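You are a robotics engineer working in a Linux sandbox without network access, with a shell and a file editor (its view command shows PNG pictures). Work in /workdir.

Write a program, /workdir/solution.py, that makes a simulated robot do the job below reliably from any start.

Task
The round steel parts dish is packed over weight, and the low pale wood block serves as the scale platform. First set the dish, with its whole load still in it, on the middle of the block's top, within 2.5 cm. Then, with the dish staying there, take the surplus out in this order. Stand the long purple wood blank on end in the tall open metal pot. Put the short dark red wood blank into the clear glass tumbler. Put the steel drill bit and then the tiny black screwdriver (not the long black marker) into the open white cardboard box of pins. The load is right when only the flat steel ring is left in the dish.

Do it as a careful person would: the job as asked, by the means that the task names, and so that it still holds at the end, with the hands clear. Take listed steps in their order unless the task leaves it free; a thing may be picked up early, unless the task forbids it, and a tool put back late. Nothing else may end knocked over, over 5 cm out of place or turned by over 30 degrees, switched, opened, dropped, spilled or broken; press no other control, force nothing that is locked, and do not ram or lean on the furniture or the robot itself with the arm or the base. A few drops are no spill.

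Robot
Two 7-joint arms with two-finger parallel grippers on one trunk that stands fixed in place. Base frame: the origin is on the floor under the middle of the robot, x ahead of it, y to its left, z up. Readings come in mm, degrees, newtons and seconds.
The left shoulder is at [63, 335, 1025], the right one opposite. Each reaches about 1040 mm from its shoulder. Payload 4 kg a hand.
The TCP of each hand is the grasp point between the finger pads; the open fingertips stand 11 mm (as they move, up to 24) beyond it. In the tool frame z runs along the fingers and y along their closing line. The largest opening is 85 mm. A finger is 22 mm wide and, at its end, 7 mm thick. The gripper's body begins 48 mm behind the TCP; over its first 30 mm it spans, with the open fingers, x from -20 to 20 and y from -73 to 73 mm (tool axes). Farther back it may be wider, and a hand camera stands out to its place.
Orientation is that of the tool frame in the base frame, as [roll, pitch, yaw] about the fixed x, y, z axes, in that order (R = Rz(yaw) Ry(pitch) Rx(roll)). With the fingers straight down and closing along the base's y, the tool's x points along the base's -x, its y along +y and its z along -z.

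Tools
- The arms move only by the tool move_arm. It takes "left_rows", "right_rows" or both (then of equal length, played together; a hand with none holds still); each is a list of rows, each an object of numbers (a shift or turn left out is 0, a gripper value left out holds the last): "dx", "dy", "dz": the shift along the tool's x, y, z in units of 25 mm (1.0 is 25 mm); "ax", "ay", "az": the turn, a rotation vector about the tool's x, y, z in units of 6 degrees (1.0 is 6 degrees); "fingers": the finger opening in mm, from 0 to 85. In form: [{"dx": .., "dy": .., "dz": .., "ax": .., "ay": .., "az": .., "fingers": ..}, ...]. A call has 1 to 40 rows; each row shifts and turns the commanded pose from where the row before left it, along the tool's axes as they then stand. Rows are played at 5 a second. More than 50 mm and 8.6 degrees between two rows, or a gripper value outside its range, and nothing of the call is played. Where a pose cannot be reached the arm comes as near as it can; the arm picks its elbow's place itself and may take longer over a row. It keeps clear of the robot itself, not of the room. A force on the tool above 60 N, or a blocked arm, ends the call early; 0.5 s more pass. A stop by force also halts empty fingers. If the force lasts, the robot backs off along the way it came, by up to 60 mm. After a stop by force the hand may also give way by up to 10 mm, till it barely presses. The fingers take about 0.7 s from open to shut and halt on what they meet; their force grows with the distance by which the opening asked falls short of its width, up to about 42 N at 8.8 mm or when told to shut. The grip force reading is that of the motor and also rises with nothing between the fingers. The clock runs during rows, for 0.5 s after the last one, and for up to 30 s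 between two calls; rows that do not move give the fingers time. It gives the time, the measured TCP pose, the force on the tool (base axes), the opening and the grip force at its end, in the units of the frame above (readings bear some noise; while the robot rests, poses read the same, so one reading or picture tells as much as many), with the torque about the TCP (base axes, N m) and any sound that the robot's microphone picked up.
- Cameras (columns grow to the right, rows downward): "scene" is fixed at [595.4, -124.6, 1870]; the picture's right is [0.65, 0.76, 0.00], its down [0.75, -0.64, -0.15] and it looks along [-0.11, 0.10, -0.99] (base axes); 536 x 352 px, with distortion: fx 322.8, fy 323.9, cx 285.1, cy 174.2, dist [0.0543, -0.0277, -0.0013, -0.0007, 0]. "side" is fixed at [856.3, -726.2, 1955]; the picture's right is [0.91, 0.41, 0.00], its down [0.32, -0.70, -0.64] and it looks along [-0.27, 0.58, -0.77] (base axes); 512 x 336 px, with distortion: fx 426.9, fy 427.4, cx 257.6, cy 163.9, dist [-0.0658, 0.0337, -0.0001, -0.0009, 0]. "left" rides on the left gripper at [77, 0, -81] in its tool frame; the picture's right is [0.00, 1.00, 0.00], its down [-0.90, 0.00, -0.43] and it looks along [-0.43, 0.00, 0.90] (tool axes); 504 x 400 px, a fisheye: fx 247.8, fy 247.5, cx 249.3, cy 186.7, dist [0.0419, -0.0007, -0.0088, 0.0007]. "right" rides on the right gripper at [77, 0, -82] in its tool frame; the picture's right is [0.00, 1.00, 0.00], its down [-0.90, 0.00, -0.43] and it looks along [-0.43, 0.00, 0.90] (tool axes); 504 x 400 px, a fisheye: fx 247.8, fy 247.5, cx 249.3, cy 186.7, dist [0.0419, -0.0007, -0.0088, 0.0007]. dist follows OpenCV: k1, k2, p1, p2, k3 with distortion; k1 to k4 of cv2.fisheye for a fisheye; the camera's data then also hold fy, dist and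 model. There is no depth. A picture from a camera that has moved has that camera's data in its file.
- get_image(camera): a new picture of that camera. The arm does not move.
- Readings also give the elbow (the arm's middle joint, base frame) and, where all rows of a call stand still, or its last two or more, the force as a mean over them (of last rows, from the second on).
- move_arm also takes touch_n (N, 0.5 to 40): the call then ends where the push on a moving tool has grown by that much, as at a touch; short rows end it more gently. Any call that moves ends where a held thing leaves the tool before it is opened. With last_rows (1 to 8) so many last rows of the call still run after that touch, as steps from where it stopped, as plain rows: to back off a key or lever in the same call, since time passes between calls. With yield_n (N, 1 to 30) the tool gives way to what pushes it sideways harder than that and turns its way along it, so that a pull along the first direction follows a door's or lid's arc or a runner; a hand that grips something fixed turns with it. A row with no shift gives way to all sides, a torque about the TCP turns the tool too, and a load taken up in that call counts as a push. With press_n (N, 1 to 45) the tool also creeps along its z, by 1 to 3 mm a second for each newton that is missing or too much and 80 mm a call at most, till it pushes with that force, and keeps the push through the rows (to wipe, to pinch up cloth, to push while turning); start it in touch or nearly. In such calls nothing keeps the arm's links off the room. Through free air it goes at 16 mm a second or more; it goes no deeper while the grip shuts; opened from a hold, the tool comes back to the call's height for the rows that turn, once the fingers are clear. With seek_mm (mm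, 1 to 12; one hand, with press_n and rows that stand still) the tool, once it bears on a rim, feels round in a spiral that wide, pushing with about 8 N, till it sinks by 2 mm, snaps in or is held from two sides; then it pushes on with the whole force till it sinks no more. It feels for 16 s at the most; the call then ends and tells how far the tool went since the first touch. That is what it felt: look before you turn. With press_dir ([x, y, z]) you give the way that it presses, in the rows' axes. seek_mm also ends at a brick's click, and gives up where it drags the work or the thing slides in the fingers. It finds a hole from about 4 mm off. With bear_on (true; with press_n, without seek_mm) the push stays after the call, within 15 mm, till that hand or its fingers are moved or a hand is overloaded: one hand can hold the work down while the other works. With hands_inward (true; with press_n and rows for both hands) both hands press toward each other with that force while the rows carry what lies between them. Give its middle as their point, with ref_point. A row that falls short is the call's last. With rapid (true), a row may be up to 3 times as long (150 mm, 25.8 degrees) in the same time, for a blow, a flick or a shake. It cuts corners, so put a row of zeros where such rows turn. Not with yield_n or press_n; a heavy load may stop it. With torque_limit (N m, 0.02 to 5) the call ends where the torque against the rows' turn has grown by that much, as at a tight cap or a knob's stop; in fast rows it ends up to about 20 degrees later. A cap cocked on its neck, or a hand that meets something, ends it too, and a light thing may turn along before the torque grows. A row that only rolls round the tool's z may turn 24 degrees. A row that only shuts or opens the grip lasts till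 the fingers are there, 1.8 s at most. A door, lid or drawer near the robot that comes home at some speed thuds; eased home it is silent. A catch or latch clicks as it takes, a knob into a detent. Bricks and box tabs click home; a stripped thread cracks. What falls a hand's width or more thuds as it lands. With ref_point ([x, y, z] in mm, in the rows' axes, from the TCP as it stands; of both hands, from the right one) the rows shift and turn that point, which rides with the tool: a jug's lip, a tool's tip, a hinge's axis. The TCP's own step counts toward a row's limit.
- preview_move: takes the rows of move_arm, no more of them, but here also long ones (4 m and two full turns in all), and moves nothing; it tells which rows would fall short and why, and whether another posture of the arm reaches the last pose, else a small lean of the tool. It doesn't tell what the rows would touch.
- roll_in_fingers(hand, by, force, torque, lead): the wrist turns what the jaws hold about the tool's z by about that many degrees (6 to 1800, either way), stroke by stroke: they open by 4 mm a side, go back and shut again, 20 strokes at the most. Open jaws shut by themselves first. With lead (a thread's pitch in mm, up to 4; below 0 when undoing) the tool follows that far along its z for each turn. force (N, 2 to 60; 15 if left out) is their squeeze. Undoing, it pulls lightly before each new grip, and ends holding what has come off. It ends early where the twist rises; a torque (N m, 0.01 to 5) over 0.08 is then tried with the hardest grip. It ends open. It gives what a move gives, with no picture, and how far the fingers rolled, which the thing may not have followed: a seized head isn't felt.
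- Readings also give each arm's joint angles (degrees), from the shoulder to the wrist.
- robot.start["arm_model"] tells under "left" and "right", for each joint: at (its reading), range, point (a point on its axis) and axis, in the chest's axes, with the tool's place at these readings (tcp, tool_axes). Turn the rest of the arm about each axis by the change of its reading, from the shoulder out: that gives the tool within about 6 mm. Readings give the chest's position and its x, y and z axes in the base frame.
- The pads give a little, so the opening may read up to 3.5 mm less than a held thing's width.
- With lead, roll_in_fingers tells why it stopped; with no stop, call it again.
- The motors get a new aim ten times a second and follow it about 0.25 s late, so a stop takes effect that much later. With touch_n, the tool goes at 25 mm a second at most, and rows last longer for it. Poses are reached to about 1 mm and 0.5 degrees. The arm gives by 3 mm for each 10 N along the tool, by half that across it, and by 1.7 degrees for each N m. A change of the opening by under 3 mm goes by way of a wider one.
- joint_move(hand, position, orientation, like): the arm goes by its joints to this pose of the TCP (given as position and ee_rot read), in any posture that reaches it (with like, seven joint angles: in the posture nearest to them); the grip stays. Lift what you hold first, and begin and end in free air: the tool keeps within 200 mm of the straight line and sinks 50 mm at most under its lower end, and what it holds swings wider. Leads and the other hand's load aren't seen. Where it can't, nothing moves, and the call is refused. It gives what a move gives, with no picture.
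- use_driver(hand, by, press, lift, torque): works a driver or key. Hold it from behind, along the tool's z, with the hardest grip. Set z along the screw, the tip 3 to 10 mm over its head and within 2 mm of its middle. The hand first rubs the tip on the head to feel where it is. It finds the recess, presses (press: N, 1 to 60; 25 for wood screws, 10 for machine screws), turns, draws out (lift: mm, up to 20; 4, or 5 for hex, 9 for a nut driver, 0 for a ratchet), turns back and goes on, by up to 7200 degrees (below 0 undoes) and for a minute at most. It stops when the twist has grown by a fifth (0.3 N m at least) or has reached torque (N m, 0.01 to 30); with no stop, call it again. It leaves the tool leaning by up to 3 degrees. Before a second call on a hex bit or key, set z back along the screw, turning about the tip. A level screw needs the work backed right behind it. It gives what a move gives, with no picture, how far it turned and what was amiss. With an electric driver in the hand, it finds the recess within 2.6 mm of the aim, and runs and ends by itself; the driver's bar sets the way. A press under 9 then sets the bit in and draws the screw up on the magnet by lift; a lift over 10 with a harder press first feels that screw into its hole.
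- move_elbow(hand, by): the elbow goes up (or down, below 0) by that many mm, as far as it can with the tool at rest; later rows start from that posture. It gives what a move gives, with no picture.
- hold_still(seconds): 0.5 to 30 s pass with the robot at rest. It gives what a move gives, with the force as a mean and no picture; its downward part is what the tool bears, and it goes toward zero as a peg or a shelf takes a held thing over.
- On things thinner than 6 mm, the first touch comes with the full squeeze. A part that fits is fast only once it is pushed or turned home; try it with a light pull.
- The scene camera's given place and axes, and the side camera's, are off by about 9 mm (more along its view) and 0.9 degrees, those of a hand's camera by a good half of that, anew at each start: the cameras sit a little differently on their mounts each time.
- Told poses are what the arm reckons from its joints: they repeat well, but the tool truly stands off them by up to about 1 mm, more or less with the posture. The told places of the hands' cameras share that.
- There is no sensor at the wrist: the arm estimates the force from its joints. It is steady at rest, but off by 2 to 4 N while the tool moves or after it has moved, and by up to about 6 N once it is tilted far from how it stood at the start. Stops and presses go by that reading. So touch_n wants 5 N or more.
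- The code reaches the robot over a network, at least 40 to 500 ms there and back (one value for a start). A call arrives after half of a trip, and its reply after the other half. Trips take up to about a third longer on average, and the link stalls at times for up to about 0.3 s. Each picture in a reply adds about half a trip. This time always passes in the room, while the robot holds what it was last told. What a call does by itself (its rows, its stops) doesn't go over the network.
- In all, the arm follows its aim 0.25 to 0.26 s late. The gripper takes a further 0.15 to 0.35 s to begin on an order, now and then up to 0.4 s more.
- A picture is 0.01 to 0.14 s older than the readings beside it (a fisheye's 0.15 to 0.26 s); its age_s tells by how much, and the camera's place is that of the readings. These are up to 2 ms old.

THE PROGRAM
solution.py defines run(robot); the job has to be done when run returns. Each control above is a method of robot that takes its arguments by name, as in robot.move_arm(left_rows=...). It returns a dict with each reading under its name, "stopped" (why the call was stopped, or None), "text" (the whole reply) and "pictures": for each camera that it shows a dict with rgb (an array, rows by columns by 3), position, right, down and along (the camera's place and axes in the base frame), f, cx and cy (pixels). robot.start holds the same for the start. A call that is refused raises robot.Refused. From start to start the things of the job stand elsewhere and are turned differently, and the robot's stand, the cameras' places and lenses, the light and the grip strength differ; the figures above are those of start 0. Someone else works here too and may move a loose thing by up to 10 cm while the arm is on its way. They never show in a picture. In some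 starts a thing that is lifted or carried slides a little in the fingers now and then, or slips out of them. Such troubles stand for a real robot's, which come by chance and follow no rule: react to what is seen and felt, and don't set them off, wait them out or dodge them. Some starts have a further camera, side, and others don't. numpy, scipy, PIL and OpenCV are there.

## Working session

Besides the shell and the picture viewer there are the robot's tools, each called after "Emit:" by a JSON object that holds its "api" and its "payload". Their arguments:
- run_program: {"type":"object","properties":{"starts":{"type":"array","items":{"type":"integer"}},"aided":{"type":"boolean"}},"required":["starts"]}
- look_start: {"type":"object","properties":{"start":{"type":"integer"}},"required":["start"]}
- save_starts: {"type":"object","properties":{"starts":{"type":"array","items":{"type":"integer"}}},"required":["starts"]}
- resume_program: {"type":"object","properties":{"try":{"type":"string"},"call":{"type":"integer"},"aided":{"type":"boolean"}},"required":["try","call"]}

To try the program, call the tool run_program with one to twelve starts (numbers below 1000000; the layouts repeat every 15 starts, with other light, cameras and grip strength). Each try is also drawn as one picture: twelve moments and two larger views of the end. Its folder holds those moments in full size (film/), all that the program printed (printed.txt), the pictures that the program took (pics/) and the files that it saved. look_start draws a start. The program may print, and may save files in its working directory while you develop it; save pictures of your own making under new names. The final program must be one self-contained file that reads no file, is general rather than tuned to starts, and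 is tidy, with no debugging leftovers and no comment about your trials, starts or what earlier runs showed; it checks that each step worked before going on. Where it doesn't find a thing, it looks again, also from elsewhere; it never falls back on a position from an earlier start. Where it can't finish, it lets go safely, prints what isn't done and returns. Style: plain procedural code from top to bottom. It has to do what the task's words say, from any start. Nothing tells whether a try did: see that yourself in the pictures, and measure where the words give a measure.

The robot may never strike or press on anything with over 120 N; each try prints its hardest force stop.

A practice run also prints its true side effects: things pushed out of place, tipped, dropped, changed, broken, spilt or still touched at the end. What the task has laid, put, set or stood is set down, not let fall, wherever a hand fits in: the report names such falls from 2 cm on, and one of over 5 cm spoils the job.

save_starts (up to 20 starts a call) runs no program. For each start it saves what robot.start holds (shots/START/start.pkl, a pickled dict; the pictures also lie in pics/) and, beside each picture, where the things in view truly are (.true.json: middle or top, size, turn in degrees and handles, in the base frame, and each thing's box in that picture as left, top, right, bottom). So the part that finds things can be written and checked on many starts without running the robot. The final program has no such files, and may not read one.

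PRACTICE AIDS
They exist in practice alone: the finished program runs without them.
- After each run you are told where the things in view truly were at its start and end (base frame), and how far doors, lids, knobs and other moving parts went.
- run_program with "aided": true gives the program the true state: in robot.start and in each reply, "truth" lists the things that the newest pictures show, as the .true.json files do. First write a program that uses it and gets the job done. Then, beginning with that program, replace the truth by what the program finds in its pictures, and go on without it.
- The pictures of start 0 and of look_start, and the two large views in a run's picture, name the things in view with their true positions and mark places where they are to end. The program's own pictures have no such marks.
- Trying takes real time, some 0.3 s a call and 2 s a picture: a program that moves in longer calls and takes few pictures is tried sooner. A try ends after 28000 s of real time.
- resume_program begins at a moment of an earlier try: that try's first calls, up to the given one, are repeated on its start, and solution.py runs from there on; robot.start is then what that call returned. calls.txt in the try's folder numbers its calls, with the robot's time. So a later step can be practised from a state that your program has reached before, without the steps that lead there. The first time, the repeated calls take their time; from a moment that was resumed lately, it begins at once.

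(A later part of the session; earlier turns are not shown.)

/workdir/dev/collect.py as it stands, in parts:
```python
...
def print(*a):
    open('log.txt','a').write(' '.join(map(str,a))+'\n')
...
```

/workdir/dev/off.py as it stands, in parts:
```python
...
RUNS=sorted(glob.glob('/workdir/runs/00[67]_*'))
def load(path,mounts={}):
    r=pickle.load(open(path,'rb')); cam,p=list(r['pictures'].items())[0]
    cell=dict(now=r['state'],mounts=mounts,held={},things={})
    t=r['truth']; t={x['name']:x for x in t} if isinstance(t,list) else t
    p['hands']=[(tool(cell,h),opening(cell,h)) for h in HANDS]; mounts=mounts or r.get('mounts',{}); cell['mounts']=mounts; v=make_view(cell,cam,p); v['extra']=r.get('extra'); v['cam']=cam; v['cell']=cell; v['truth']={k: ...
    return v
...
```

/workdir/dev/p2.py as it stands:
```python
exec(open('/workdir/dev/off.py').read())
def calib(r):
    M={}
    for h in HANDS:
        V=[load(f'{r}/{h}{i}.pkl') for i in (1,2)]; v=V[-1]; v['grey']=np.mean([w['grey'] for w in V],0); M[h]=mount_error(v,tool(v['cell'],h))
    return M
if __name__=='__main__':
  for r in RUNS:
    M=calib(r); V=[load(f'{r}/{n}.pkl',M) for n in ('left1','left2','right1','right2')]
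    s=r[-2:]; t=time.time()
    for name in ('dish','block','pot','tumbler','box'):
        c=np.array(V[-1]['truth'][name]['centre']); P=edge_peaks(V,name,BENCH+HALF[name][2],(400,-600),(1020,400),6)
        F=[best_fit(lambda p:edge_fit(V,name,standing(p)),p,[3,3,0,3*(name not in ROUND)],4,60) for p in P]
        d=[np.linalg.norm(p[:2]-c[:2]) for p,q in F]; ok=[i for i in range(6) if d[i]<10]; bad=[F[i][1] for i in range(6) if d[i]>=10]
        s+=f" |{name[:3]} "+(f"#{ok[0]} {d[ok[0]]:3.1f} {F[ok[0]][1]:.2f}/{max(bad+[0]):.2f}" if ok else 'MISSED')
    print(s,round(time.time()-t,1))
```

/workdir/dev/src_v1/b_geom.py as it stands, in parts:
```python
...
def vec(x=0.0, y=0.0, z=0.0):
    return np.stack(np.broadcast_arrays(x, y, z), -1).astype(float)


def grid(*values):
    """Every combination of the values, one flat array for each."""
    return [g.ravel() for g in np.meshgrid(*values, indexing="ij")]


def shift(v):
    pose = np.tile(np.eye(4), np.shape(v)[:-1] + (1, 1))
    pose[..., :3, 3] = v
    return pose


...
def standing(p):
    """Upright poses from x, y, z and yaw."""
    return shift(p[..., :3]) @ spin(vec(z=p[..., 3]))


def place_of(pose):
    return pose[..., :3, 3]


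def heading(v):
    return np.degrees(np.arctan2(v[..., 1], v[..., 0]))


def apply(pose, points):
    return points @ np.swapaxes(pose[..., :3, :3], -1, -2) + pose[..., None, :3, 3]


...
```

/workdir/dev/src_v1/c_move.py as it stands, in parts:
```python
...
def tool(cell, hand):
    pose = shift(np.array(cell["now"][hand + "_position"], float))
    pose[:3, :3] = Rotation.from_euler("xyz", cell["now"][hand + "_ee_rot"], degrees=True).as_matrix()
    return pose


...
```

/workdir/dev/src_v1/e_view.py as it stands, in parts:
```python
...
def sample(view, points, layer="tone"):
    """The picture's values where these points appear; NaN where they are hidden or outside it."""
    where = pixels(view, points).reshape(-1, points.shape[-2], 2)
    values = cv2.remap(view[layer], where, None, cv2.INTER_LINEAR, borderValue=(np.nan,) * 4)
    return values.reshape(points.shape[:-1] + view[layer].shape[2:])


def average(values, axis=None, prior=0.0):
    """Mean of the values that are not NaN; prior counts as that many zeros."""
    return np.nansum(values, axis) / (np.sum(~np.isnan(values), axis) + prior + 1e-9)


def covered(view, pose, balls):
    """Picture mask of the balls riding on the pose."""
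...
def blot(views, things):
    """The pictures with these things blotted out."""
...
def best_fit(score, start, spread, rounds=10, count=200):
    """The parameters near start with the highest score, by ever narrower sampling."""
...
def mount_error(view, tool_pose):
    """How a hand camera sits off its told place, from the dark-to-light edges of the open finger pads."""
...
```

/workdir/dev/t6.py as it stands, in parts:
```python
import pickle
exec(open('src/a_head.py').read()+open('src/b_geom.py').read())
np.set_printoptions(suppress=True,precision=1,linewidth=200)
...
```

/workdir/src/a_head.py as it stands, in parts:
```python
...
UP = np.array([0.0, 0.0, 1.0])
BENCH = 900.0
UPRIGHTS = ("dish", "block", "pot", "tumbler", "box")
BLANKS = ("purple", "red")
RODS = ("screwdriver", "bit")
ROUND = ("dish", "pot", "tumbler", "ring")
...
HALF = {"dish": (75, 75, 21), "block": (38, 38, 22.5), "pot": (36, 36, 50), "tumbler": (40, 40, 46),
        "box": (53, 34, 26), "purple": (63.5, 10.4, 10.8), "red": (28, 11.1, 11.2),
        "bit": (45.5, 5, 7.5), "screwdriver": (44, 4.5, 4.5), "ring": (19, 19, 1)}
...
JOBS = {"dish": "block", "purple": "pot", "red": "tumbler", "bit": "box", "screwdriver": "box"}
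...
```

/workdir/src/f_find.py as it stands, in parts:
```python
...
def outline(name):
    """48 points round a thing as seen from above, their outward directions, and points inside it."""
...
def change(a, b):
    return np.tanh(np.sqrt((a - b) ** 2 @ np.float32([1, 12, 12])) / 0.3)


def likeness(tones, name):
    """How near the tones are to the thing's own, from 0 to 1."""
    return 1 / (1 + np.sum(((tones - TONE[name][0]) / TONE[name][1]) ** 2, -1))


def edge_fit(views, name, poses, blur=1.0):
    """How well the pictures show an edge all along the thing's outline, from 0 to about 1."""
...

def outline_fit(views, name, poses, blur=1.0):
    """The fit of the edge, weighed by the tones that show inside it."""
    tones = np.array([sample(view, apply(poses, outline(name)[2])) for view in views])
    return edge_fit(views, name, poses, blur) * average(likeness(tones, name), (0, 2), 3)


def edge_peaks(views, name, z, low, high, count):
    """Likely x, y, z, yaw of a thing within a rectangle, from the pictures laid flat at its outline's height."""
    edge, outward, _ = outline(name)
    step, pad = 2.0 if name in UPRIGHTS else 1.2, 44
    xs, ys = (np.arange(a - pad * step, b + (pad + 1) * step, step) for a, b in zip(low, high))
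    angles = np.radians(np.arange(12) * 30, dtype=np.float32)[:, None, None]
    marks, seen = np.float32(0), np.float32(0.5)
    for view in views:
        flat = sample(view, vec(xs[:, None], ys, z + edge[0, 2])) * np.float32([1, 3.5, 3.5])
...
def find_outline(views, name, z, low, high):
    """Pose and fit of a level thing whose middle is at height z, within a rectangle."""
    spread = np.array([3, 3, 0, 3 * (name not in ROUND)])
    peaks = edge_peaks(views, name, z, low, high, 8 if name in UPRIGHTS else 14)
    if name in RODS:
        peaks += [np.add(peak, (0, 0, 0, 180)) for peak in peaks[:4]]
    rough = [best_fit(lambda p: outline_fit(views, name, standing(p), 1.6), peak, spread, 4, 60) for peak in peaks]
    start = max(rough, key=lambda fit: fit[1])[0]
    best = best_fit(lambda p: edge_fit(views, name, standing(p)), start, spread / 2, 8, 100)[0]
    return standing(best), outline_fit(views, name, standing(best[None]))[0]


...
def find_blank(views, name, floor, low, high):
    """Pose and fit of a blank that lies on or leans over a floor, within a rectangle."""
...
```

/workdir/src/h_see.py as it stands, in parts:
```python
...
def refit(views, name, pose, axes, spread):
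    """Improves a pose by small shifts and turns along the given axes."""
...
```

```bash
cd /workdir && cat > dev/q6.py <<'EOF'
exec(open('/workdir/dev/off.py').read())
ix=pickle.load(open('/workdir/dev/index.pkl','rb'))
np.set_printoptions(precision=1,suppress=True,linewidth=200)
part=int(sys.argv[1]); k=0; seen=set()
for a,b in zip(ix,ix[1:]):
    if a['run']==b['run'] and len(a['where'])==2 and a['where']==b['where'] and a['where'][1].endswith(':dish') and not a['held'] and 'bit' not in a['done']:
        key=(a['run'],len(a['done']))
        if key in seen: continue
        seen.add(key); k+=1
        if k%2!=part: continue
        vs=[load(a['path']),load(b['path'])]; T=vs[1]['truth']; d=np.array(T['dish']['centre']); fl=d[2]-7
        for n in BLANKS:
            if n not in a['done']:
                P,fit=find_blank(vs,n,fl,d[:2]-45,d[:2]+45); vs=blot(vs,{n:P})
        out=b['path'][-13:-4]+' %d'%len(a['done'])
        for order in (('bit','screwdriver'),('screwdriver','bit')):
            w=vs
            for n in order:
                P,fit=find_outline(w,n,fl+HALF[n][2],d[:2]-45,d[:2]+45); w=blot(w,{n:P})
                out+=' %s %.2f e%2.0f y%4.0f'%(n[0],fit,np.linalg.norm((place_of(P)-T[n]['centre'])[:2]),(heading(P[:3,0])-T['dish']['yaw']-(58 if n=='bit' else 93)+180)%360-180)
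            out+=' |'
        print(out,flush=True)
EOF
(python3 dev/q6.py 0 > /tmp/o0 & python3 dev/q6.py 1 > /tmp/o1; wait); sort -k2,2 -k1,1 /tmp/o0 /tmp/o1
```

```text
art31/v06 0 b 0.16 e 7 y  -8 s 0.13 e26 y -18 | s 0.15 e54 y -39 b 0.13 e96 y -24 |
art32/v06 0 b 0.21 e 1 y   1 s 0.27 e 1 y   1 | s 0.15 e55 y -37 b 0.10 e56 y-156 |
art33/v06 0 b 0.17 e 1 y  -3 s 0.12 e27 y -17 | s 0.14 e55 y -40 b 0.11 e42 y 141 |
art34/v06 0 b 0.17 e 4 y  -1 s 0.24 e 2 y   0 | s 0.14 e24 y -12 b 0.17 e 4 y  -1 |
art35/v06 0 b 0.16 e 2 y  -6 s 0.22 e 1 y   2 | s 0.15 e26 y -24 b 0.16 e 2 y  -6 |
art36/v06 0 b 0.18 e 5 y  -6 s 0.15 e24 y -11 | s 0.15 e24 y -14 b 0.18 e 5 y  -6 |
art37/v06 0 b 0.18 e 1 y  -5 s 0.28 e 2 y   1 | s 0.14 e24 y -14 b 0.18 e 1 y  -5 |
art38/v06 0 b 0.18 e 1 y  -3 s 0.28 e 1 y   0 | s 0.15 e24 y -13 b 0.18 e 1 y  -3 |
art39/v06 0 b 0.17 e 1 y  -3 s 0.25 e 1 y  -0 | s 0.13 e28 y  14 b 0.17 e 1 y  -3 |
art40/v06 0 b 0.18 e 3 y  -4 s 0.18 e23 y 179 | s 0.13 e55 y -38 b 0.10 e61 y-142 |
art41/v06 0 b 0.17 e 1 y  -0 s 0.22 e 1 y  -1 | s 0.17 e55 y -37 b 0.10 e77 y -24 |
art43/v06 0 b 0.20 e 3 y  -1 s 0.23 e 2 y  -1 | s 0.17 e52 y -39 b 0.11 e62 y-143 |
tart0/v06 0 b 0.17 e 2 y  -5 s 0.14 e26 y  -8 | s 0.13 e25 y -14 b 0.17 e 2 y  -5 |
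art31/v12 1 b 0.18 e 3 y   1 s 0.10 e30 y -20 | s 0.14 e53 y -38 b 0.11 e55 y  90 |
art32/v12 1 b 0.25 e 1 y  -0 s 0.21 e 1 y  -1 | s 0.14 e53 y -38 b 0.14 e60 y-143 |
art33/v12 1 b 0.22 e 0 y  -1 s 0.13 e22 y  -8 | s 0.13 e22 y  -8 b 0.22 e 0 y  -1 |
art34/v12 1 b 0.22 e 3 y   1 s 0.25 e 1 y  -0 | s 0.20 e53 y -37 b 0.10 e31 y -56 |
art35/v12 1 b 0.27 e 2 y  -0 s 0.18 e 5 y   7 | s 0.17 e54 y -37 b 0.11 e42 y 150 |
art36/v12 1 b 0.23 e 1 y   1 s 0.26 e 1 y   3 | s 0.16 e56 y -36 b 0.11 e63 y  40 |
art37/v12 1 b 0.23 e 2 y  -0 s 0.13 e30 y  10 | s 0.17 e57 y -37 b 0.15 e59 y-144 |
art38/v12 1 b 0.21 e 1 y   1 s 0.28 e 1 y  -1 | s 0.20 e54 y -37 b 0.13 e62 y-144 |
art39/v12 1 b 0.19 e 4 y 173 s 0.25 e 1 y  -1 | s 0.17 e55 y -39 b 0.11 e63 y-145 |
art40/v12 1 b 0.22 e 2 y 176 s 0.19 e 2 y  -1 | s 0.10 e56 y -36 b 0.14 e53 y-165 |
art41/v12 1 b 0.25 e 2 y  -0 s 0.10 e98 y-116 | s 0.14 e55 y -37 b 0.12 e40 y 158 |
art43/v12 1 b 0.21 e 2 y   0 s 0.12 e26 y -15 | s 0.11 e54 y -36 b 0.14 e65 y-147 |
tart0/v12 1 b 0.24 e 1 y  -1 s 0.22 e 2 y  -1 | s 0.12 e56 y -35 b 0.21 e60 y-145 |
art31/v18 2 b 0.22 e 1 y  -1 s 0.22 e 0 y  -1 | s 0.22 e 0 y  -1 b 0.22 e 1 y  -1 |
art35/v21 2 b 0.27 e 2 y   1 s 0.18 e 1 y   1 | s 0.18 e 1 y   1 b 0.27 e 2 y   1 |
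art36/v26 2 b 0.26 e 1 y   1 s 0.21 e10 y   3 | s 0.18 e17 y   0 b 0.26 e 1 y   1 |
art37/v23 2 b 0.25 e 1 y   1 s 0.35 e 0 y   1 | s 0.35 e 0 y   1 b 0.25 e 1 y   1 |
art39/v18 2 b 0.17 e 2 y  -1 s 0.30 e 2 y  -1 | s 0.20 e12 y  -1 b 0.17 e 2 y  -1 |
art40/v18 2 b 0.27 e 1 y   1 s 0.24 e 1 y   0 | s 0.13 e56 y -36 b 0.17 e59 y-144 |
art41/v27 2 b 0.24 e 2 y   2 s 0.25 e 3 y  -0 | s 0.25 e 3 y  -0 b 0.24 e 2 y   2 |
art43/v18 2 b 0.26 e 2 y   0 s 0.18 e 1 y   0 | s 0.18 e 1 y   0 b 0.26 e 2 y   0 |
tart0/v21 2 b 0.27 e 3 y  -0 s 0.34 e 2 y  -1 | s 0.21 e18 y 173 b 0.27 e 3 y  -0 |
art31/v24 3 b 0.18 e 2 y   1 s 0.28 e 1 y  -1 | s 0.28 e 1 y  -1 b 0.18 e 2 y   1 |
art35/v27 3 b 0.26 e 1 y   1 s 0.28 e 1 y  -1 | s 0.28 e 1 y  -1 b 0.26 e 1 y   1 |
art36/v32 3 b 0.25 e 1 y   1 s 0.30 e 0 y   3 | s 0.30 e 0 y   3 b 0.25 e 1 y   1 |
art37/v29 3 b 0.28 e 1 y   1 s 0.33 e 1 y   0 | s 0.33 e 1 y   0 b 0.28 e 1 y   1 |
art39/v24 3 b 0.20 e 6 y  -0 s 0.33 e 1 y   0 | s 0.33 e 1 y   0 b 0.20 e 6 y  -0 |
art40/v24 3 b 0.23 e 1 y   1 s 0.34 e 0 y   2 | s 0.34 e 0 y   2 b 0.23 e 1 y   1 |
tart0/v27 3 b 0.22 e 2 y  -2 s 0.32 e 2 y  -1 | s 0.32 e 2 y  -1 b 0.22 e 2 y  -2 |
```

```bash
cd /workdir && python3 - <<'EOF'
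s=open('src/f_find.py').read()
old=s[s.index("    peaks = edge_peaks(views, name, z, low, high, 8 if"):s.index("    best = best_fit(lambda p: edge_fit(")]
new='''
    def best_of(starts):
        fits = [best_fit(lambda p: outline_fit(views, name, standing(p), 1.6), start, spread, 4, 60) for start in starts]
        return max(fits, key=lambda fit: fit[1])[0]

    start = best_of(edge_peaks(views, name, z, low, high, 8 if name in UPRIGHTS else 14))
    if name in RODS:
        slide, flip = grid((-24, -12, 0, 12, 24), (0, 180))
        start = best_of(np.c_[apply(standing(start), vec(slide)), start[3] + flip])
'''
s=s.replace(old,new)
open('src/f_find.py','w').write(s)
s=open('src/a_head.py').read()
s=s.replace('RODS = ("screwdriver", "bit")','RODS = ("bit", "screwdriver")')
open('src/a_head.py','w').write(s)
EOF
sed -i "s/for order in (('bit','screwdriver'),('screwdriver','bit')):/for order in (RODS,):/" dev/q6.py; (python3 dev/q6.py 0 > /tmp/o0 & python3 dev/q6.py 1 > /tmp/o1; wait); sort -k2,2 -k1,1 /tmp/o0 /tmp/o1 | paste - - ; cat dev/p8.py
```

```text
art31/v06 0 b 0.17 e 8 y 176 s 0.13 e14 y -17 |	art32/v06 0 b 0.22 e 3 y 172 s 0.26 e 1 y  -1 |
art33/v06 0 b 0.16 e 4 y  -3 s 0.14 e 9 y -22 |	art34/v06 0 b 0.17 e 3 y  -6 s 0.24 e 2 y   0 |
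art35/v06 0 b 0.20 e 6 y 174 s 0.22 e 1 y   2 |	art36/v06 0 b 0.20 e 3 y 171 s 0.16 e21 y 180 |
art37/v06 0 b 0.18 e 1 y  -5 s 0.28 e 1 y   1 |	art38/v06 0 b 0.18 e 1 y  -3 s 0.28 e 1 y  -0 |
art39/v06 0 b 0.18 e 1 y 170 s 0.25 e 1 y  -0 |	art40/v06 0 b 0.18 e 6 y 173 s 0.23 e 1 y  -1 |
art41/v06 0 b 0.17 e 4 y-169 s 0.15 e 9 y -18 |	art43/v06 0 b 0.20 e 3 y  -1 s 0.24 e 2 y  -0 |
tart0/v06 0 b 0.20 e 1 y 169 s 0.23 e 1 y  -1 |	art31/v12 1 b 0.19 e 3 y   1 s 0.14 e30 y 174 |
art32/v12 1 b 0.25 e 1 y  -0 s 0.22 e 1 y  -1 |	art33/v12 1 b 0.22 e 0 y  -1 s 0.13 e22 y  -8 |
art34/v12 1 b 0.22 e 3 y   1 s 0.25 e 1 y  -0 |	art35/v12 1 b 0.27 e 2 y  -0 s 0.19 e 4 y   4 |
art36/v12 1 b 0.23 e 1 y   1 s 0.26 e 1 y   3 |	art37/v12 1 b 0.23 e 2 y  -0 s 0.28 e 2 y   0 |
art38/v12 1 b 0.22 e 1 y   1 s 0.28 e 1 y  -1 |	art39/v12 1 b 0.19 e 4 y 173 s 0.25 e 1 y  -0 |
art40/v12 1 b 0.22 e 2 y 176 s 0.19 e 2 y  -1 |	art41/v12 1 b 0.25 e 2 y  -0 s 0.09 e32 y 138 |
art43/v12 1 b 0.21 e 2 y   0 s 0.14 e 4 y -13 |	tart0/v12 1 b 0.24 e 1 y  -1 s 0.23 e 2 y  -1 |
art31/v18 2 b 0.22 e 1 y  -1 s 0.22 e 0 y  -1 |	art35/v21 2 b 0.27 e 2 y   1 s 0.18 e 1 y   0 |
art36/v26 2 b 0.26 e 1 y   1 s 0.29 e 0 y   3 |	art37/v23 2 b 0.25 e 1 y   1 s 0.35 e 0 y   1 |
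art39/v18 2 b 0.17 e 2 y  -1 s 0.30 e 2 y  -1 |	art40/v18 2 b 0.27 e 1 y   1 s 0.24 e 1 y   0 |
art41/v27 2 b 0.24 e 2 y   2 s 0.25 e 3 y  -0 |	art43/v18 2 b 0.26 e 2 y   0 s 0.18 e 1 y   0 |
tart0/v21 2 b 0.27 e 3 y  -0 s 0.34 e 2 y  -1 |	art31/v24 3 b 0.18 e 2 y   1 s 0.28 e 2 y  -1 |
art35/v27 3 b 0.26 e 1 y   1 s 0.28 e 1 y  -1 |	art36/v32 3 b 0.25 e 1 y   1 s 0.29 e 0 y   3 |
art37/v29 3 b 0.28 e 1 y   1 s 0.33 e 1 y   0 |	art39/v24 3 b 0.20 e 6 y  -0 s 0.33 e 1 y   0 |
art40/v24 3 b 0.23 e 1 y   1 s 0.34 e 0 y   2 |	tart0/v27 3 b 0.22 e 2 y  -2 s 0.32 e 2 y  -1 |
exec(open('/workdir/dev/p2.py').read().split("if __name__")[0])
for r in RUNS:
    M=calib(r); V=[load(f'{r}/{n}.pkl',M) for n in ('left1','left2','right1','right2')]
    s=r[-2:]; t=time.time()
    for name in ('dish','block','pot','tumbler','box'):
        c=np.array(V[-1]['truth'][name]['centre']); z=BENCH+HALF[name][2]
        T,q=find_upright(V,name,z,(400,-600),(1020,500))
        W=[dict(v,tone=v['tone'].copy()) for v in V]
        for w in W: w['tone'][covered(w,shift(c*1.),np.array([[0,0,HALF[name][2],HALF[name][0]*1.2]]))]=np.nan
        U,q2=find_upright(W,name,z,(400,-600),(1020,500))
        s+=f" |{name[:3]} {np.linalg.norm(T[:2,3]-c[:2]):3.1f} {q:.2f}/{q2:.2f}"
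    print(s,round(time.time()-t,1))
```

```bash
cd /workdir && cat > dev/q7.py <<'EOF'
exec(open('/workdir/dev/off.py').read())
def surveys():
    for r in RUNS+sorted(glob.glob('/workdir/runs/009*')):
        fs=[f'{r}/{n}.pkl' for n in (('left1','left2','right1','right2') if r in RUNS else ('v01','v02','v03','v04'))]
        cache=f'{r}/mounts.pk'
        if not os.path.exists(cache):
            M={}
            for h,pair in (('left',fs[:2]),('right',fs[2:])):
                a,b=[load(f,{'x':0}) for f in pair]
                M[h]=mount_error(dict(b,grey=(a['grey']+b['grey'])/2),tool(b['cell'],h))
            pickle.dump(M,open(cache,'wb'))
        M=pickle.load(open(cache,'rb'))
        yield r,fs,M
if __name__=='__main__':
  for k,(r,fs,M) in enumerate(surveys()):
    if k%2!=int(sys.argv[1]): continue
    V=[load(f,M) for f in fs]; s=r[-2:]
    for name in sys.argv[2].split(','):
        c=np.array(V[-1]['truth'][name]['centre']); z=BENCH+HALF[name][2]
        T,q=find_outline(V,name,z,(400,-600),(1020,500))
        W=[dict(v,tone=v['tone'].copy()) for v in V]
        for w in W: w['tone'][covered(w,shift(c*1.),np.array([[0,0,HALF[name][2],HALF[name][0]*1.2]]))]=np.nan
        U,q2=find_outline(W,name,z,(400,-600),(1020,500))
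        tr=pickle.load(open(fs[-1],'rb'))['truth']; tr=tr.values() if isinstance(tr,dict) else tr
        near=min((np.linalg.norm(np.array(t['centre'][:2])-U[:2,3]),t['name']) for t in tr if 'centre' in t and t['centre'][2]<1100)
        s+=f" |{name[:3]} {np.linalg.norm(T[:2,3]-c[:2]):3.1f} {q:.2f}/{q2:.2f} {near[1][:8]} {near[0]:.0f}"
    print(s,flush=True)
EOF
(python3 dev/q7.py 0 box > /tmp/o0 & python3 dev/q7.py 1 box > /tmp/o1; wait); sort /tmp/o0 /tmp/o1 | paste - - -; grep -h "outline v[0-9]* box" runs/009*/log.txt | grep -v " v4 " | sed 's/.*err//' | tr '\n' ' '
```

```text
16 |box 5.0 0.36/0.24 battery  23	17 |box 2.3 0.28/0.21 battery  36	18 |box 2.5 0.42/0.26 battery  35
19 |box 4.2 0.36/0.26 battery  35	20 |box 4.4 0.36/0.20 battery  35	21 |box 5.8 0.35/0.23 battery  36
22 |box 2.6 0.37/0.21 battery  31	23 |box 2.1 0.38/0.25 battery  35	24 |box 2.4 0.35/0.28 battery  32
25 |box 2.3 0.35/0.23 battery  33	26 |box 3.5 0.39/0.26 battery  25	27 |box 2.2 0.38/0.25 battery  27
28 |box 7.8 0.30/0.24 battery  36	29 |box 1.9 0.41/0.24 battery  32	30 |box 1.4 0.33/0.20 battery  30
31 |box 2.3 0.33/0.25 battery  19	32 |box 4.2 0.30/0.22 battery  37	33 |box 4.6 0.37/0.24 battery  31
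34 |box 1.9 0.39/0.22 battery  33	35 |box 3.6 0.34/0.25 battery  38	36 |box 4.0 0.35/0.23 battery  34
37 |box 1.8 0.37/0.26 battery  35	38 |box 0.5 0.34/0.24 battery  33	39 |box 1.4 0.38/0.24 battery  32
40 |box 3.4 0.35/0.20 battery  27	41 |box 2.1 0.37/0.24 battery  34	43 |box 1.6 0.31/0.22 battery  21
 [2.2 0.9 0. ] fit 0.33  [3.1 1.4 0. ] fit 0.37  [-1.8  0.9  0. ] fit 0.29  [-1.9  1.8  0. ] fit 0.29  [-0.4  1.7  0. ] fit 0.32  [0.2 2.2 0. ] fit 0.32  [-1.7 -0.3  0. ] fit 0.34  [ 0.1 -1.6  0. ] fit 0.37  [ 0.5 -1.2  0. ] fit 0.41 
```

```bash
cd /workdir && cat > dev/q8.py <<'EOF'
exec(open('/workdir/dev/q7.py').read().split("if __name__")[0])
def tex(V,P):
    pts=vec(*grid(np.linspace(-30,30,9),np.linspace(-15,15,5)),10); out=[]
    for d in (2,4):
        a=np.array([sample(v,apply(P,pts)) for v in V]); b=np.array([sample(v,apply(P,pts+(d,d,0))) for v in V])
        out.append(np.nanmedian(change(a,b)))
    e,o,_=outline('box'); w=np.array([sample(v,apply(P,e+o*2-UP*20)) for v in V])[...,0]
    return np.array(out+[np.nanpercentile(w,85),np.nanmedian(a[...,0])])
for k,(r,fs,M) in enumerate(surveys()):
    if k%2!=int(sys.argv[1]): continue
    V=[load(f,M) for f in fs]; name='box'
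    c=np.array(V[-1]['truth'][name]['centre']); z=BENCH+HALF[name][2]
    tr=pickle.load(open(fs[-1],'rb'))['truth']; tr=tr if isinstance(tr,dict) else {t['name']:t for t in tr}
    ch=np.array(tr['battery charger']['centre'][:2])
    T,q=find_outline(V,name,z,c[:2]-20,c[:2]+20); U,q2=find_outline(V,name,z,ch-50,ch+50)
    print(r[-2:],tex(V,T),tex(V,U),flush=True)
EOF
(python3 dev/q8.py 0 > /tmp/o0 & python3 dev/q8.py 1 > /tmp/o1; wait); sort /tmp/o0 /tmp/o1 | paste - -
```

```text
16 [ 0.29  0.47  0.34 -0.66] [ 0.16  0.25 -0.26 -0.7 ]	17 [ 0.43  0.65  0.07 -0.31] [ 0.33  0.58  0.04 -0.6 ]
18 [ 0.37  0.59  0.41 -0.47] [ 0.35  0.58  0.05 -0.64]	19 [ 0.35  0.59  0.05 -0.41] [ 0.33  0.57  0.01 -0.68]
20 [ 0.33  0.59  0.32 -0.34] [ 0.19  0.31 -0.2  -0.64]	21 [ 0.38  0.6   0.35 -0.43] [ 0.32  0.61  0.01 -0.65]
22 [ 0.35  0.46  0.31 -0.33] [ 0.17  0.32 -0.26 -0.67]	23 [ 0.42  0.63  0.25 -0.49] [ 0.37  0.66 -0.01 -0.68]
24 [ 0.36  0.57  0.25 -0.48] [ 0.44  0.72 -0.02 -0.7 ]	25 [ 0.38  0.58  0.35 -0.46] [ 0.35  0.51  0.01 -0.68]
26 [ 0.32  0.56  0.15 -0.43] [ 0.19  0.3  -0.36 -0.61]	27 [ 0.39  0.61  0.25 -0.48] [ 0.17  0.27 -0.45 -0.62]
28 [ 0.34  0.52  0.27 -0.54] [ 0.42  0.64 -0.   -0.65]	29 [ 0.29  0.44  0.26 -0.5 ] [ 0.22  0.26 -0.19 -0.64]
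30 [ 0.26  0.48  0.02 -0.62] [ 0.23  0.28 -0.18 -0.7 ]	31 [ 0.24  0.42  0.22 -0.72] [ 0.22  0.29 -0.33 -0.67]
32 [ 0.37  0.63  0.16 -0.43] [ 0.32  0.57 -0.27 -0.55]	33 [ 0.37  0.57  0.39 -0.45] [ 0.23  0.37 -0.31 -0.65]
34 [ 0.37  0.53  0.08 -0.4 ] [ 0.39  0.61  0.01 -0.64]	35 [ 0.34  0.6   0.29 -0.3 ] [ 0.34  0.61 -0.24 -0.6 ]
36 [ 0.36  0.61  0.41 -0.39] [ 0.35  0.56  0.04 -0.64]	37 [ 0.38  0.55  0.35 -0.45] [ 0.36  0.59  0.01 -0.68]
38 [ 0.4   0.58  0.2  -0.49] [ 0.37  0.63  0.01 -0.69]	39 [ 0.34  0.55  0.28 -0.5 ] [ 0.37  0.53 -0.02 -0.7 ]
40 [ 0.35  0.55  0.39 -0.52] [ 0.21  0.33 -0.25 -0.71]	41 [ 0.33  0.53  0.33 -0.37] [ 0.33  0.56  0.02 -0.6 ]
43 [ 0.37  0.53  0.14 -0.48] [ 0.16  0.28 -0.53 -0.7 ]	
```

```bash
cd /workdir && python3 - <<'EOF'
s=open('dev/q8.py').read()
a=s.index('def tex'); b=s.index('for k,(r')
s=s[:a]+'''def tex(V,P):
    e,o,i=outline('box'); out=[]
    for d in (3,6,10):
        w=np.array([sample(v,apply(P,e+o*d)) for v in V]); out.append(average(likeness(w,'box')))
    w=np.array([sample(v,apply(P,e+o*5)) for v in V]); out.append(average(np.clip(w[...,0],-.7,-.2))*2+1.4)
    return np.array(out)
'''+s[b:]
open('dev/q8.py','w').write(s)
EOF
(python3 dev/q8.py 0 > /tmp/o0 & python3 dev/q8.py 1 > /tmp/o1; wait); sort /tmp/o0 /tmp/o1 | paste - -
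```

```text
16 [0.25 0.23 0.24 0.87] [0.42 0.39 0.38 0.53]	17 [0.28 0.24 0.24 0.98] [0.27 0.25 0.26 0.59]
18 [0.21 0.18 0.16 0.91] [0.32 0.28 0.25 0.53]	19 [0.32 0.27 0.26 0.88] [0.3  0.25 0.23 0.6 ]
20 [0.21 0.17 0.17 0.95] [0.36 0.36 0.36 0.49]	21 [0.23 0.19 0.18 0.79] [0.29 0.26 0.25 0.62]
22 [0.23 0.2  0.19 0.96] [0.42 0.38 0.35 0.41]	23 [0.23 0.2  0.2  0.96] [0.3  0.27 0.24 0.62]
24 [0.24 0.22 0.22 1.  ] [0.27 0.23 0.22 0.65]	25 [0.24 0.19 0.19 1.  ] [0.3  0.28 0.24 0.59]
26 [0.21 0.18 0.18 0.97] [0.42 0.4  0.32 0.51]	27 [0.21 0.18 0.18 0.92] [0.45 0.39 0.31 0.49]
28 [0.22 0.19 0.16 0.84] [0.23 0.2  0.19 0.64]	29 [0.22 0.19 0.18 0.9 ] [0.39 0.39 0.36 0.51]
30 [0.31 0.28 0.29 0.94] [0.48 0.41 0.33 0.29]	31 [0.31 0.29 0.28 0.85] [0.46 0.4  0.34 0.5 ]
32 [0.3  0.25 0.24 0.93] [0.39 0.39 0.32 0.46]	33 [0.2  0.17 0.14 0.9 ] [0.44 0.41 0.34 0.39]
34 [0.27 0.28 0.28 0.83] [0.27 0.22 0.21 0.57]	35 [0.22 0.19 0.18 0.88] [0.41 0.42 0.35 0.46]
36 [0.24 0.21 0.2  0.79] [0.32 0.29 0.26 0.56]	37 [0.23 0.21 0.2  0.97] [0.31 0.26 0.24 0.54]
38 [0.26 0.19 0.18 0.99] [0.31 0.27 0.24 0.49]	39 [0.22 0.2  0.21 1.  ] [0.31 0.28 0.25 0.54]
40 [0.22 0.18 0.17 1.  ] [0.44 0.39 0.33 0.4 ]	41 [0.22 0.19 0.16 0.97] [0.27 0.23 0.22 0.68]
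43 [0.24 0.19 0.17 0.94] [0.4  0.39 0.29 0.45]	
```

```bash
cd /workdir && python3 - <<'EOF'
s=open('src/f_find.py').read()
old=s[s.index("def outline_fit"):s.index("def edge_peaks")]
new='''def outline_fit(views, name, poses, blur=1.0):
    """The fit of the edge, weighed by the tones that show inside it and, for the white box, just outside it."""
    edge, outward, inside = outline(name)
    weight = average(likeness(np.array([sample(view, apply(poses, inside)) for view in views]), name), (0, 2), 3)
    if name == "box":
        walls = np.array([sample(view, apply(poses, edge + 5 * outward)) for view in views])
        weight *= average(np.clip(2 * walls[..., 0] + 1.4, 0, 1), (0, 2))
    return weight * edge_fit(views, name, poses, blur)


'''
open('src/f_find.py','w').write(s.replace(old,new))
EOF
cat > dev/q9.py <<'EOF'
exec(open('/workdir/dev/off.py').read())
ix=pickle.load(open('/workdir/dev/index.pkl','rb'))
rng=np.random.default_rng(1)
if sys.argv[1]=='0':
  for n in JOBS:
    tr=[];fa=[]
    for e in ix:
        w=e['where']
        if w and w[-1]=='pick:'+n:
            v=load(e['path']); prior=v['extra']['things'][n].copy(); prior[:3,3]=v['truth'][n]['centre']
            if n in RODS: prior[2,3]=v['truth']['dish']['centre'][2]-7+HALF[n][2]
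            sp=(2,2,0,0,0,0) if n=='dish' else (1,2,0,0,0,1.5)
            tr.append(refit([v],n,prior,prior,sp)[1])
            for k in range(3):
                a=rng.uniform(0,6.28); Q=shift(vec(np.cos(a),np.sin(a))*rng.uniform(25,100))@prior
                fa.append(refit([v],n,Q,Q,sp)[1])
    print(n,'true',np.sort(tr)[:8],'false',np.sort(fa)[::-1][:8],flush=True)
else:
  for a,b in zip(ix,ix[1:]+ix[:1]):
    vs=None
    if a['run']==b['run'] and len(a['where'])==2 and a['where']==b['where'] and a['where'][1].endswith(':dish') and 'bit' in a['done']: vs=[load(a['path']),load(b['path'])]
    if len(a['where'])==1 and 'screwdriver' in a['done']: vs=[load(a['path'])]
    if vs:
        d=np.array(vs[-1]['truth']['dish']['centre']); fl=d[2]-7; out=a['path'][-13:-4]+' %d'%len(a['done'])
        for n in ('bit','screwdriver','bit','ring'):
            P,fit=find_outline(vs,n,fl+HALF[n][2],d[:2]-45,d[:2]+45); out+=' %s %.2f r%2.0f'%(n[0],fit,np.linalg.norm(P[:2,3]-d[:2]))
            if n=='screwdriver' and fit>.2: vs=blot(vs,{n:P})
        print(out,[round(find_blank(vs,n,fl,d[:2]-45,d[:2]+45)[1],2) for n in BLANKS],flush=True)
EOF
(python3 dev/q9.py 0 > /tmp/o0 & python3 dev/q9.py 1 > /tmp/o1; wait); cat /tmp/o0 /tmp/o1
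```

```text
dish true [0.44 0.44 0.45 0.47 0.47 0.47 0.47 0.47] false [0.17 0.15 0.14 0.13 0.13 0.13 0.12 0.12]
purple true [0.4  0.42 0.45 0.46 0.48 0.49 0.49 0.52] false [0.52 0.35 0.34 0.34 0.33 0.32 0.32 0.25]
red true [0.68 0.68 0.69 0.7  0.71 0.74 0.82] false [0.35 0.33 0.29 0.27 0.27 0.23 0.22 0.19]
bit true [0.21 0.23 0.26 0.29 0.29 0.37] false [0.16 0.15 0.12 0.12 0.11 0.11 0.1  0.1 ]
screwdriver true [0.34 0.43 0.48 0.49 0.5  0.51 0.51 0.51] false [0.23 0.17 0.16 0.15 0.13 0.12 0.11 0.1 ]
tart0/v32 4 b 0.15 r39 s 0.33 r39 b 0.13 r36 r 0.19 r 3 [0.0, 0.0]
tart0/v38 5 b 0.12 r20 s 0.08 r62 b 0.12 r20 r 0.18 r 2 [0.0, 0.0]
art31/v29 4 b 0.17 r37 s 0.30 r37 b 0.10 r31 r 0.18 r 7 [0.0, 0.0]
art31/v35 5 b 0.10 r30 s 0.06 r62 b 0.10 r30 r 0.17 r 7 [0.0, 0.0]
art35/v32 4 b 0.13 r36 s 0.31 r36 b 0.12 r19 r 0.20 r 1 [0.0, 0.0]
art35/v38 5 b 0.11 r30 s 0.09 r63 b 0.11 r30 r 0.17 r 1 [0.0, 0.0]
art36/v37 4 b 0.12 r14 s 0.29 r37 b 0.12 r20 r 0.23 r 0 [0.0, 0.0]
art36/v43 5 b 0.09 r17 s 0.08 r62 b 0.09 r17 r 0.23 r 0 [0.0, 0.0]
art37/v34 4 b 0.18 r36 s 0.23 r36 b 0.11 r59 r 0.19 r 1 [0.0, 0.0]
art37/v37 4 b 0.13 r39 s 0.34 r40 b 0.11 r19 r 0.20 r 1 [0.0, 0.0]
art37/v40 4 b 0.19 r31 s 0.24 r31 b 0.13 r57 r 0.19 r 1 [0.0, 0.0]
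art37/v43 4 b 0.15 r27 s 0.40 r26 b 0.11 r58 r 0.19 r 1 [0.0, 0.0]
art40/v29 4 b 0.14 r37 s 0.32 r38 b 0.13 r20 r 0.17 r 0 [0.0, 0.0]
art40/v35 5 b 0.11 r20 s 0.06 r68 b 0.11 r20 r 0.16 r 1 [0.0, 0.0]
```

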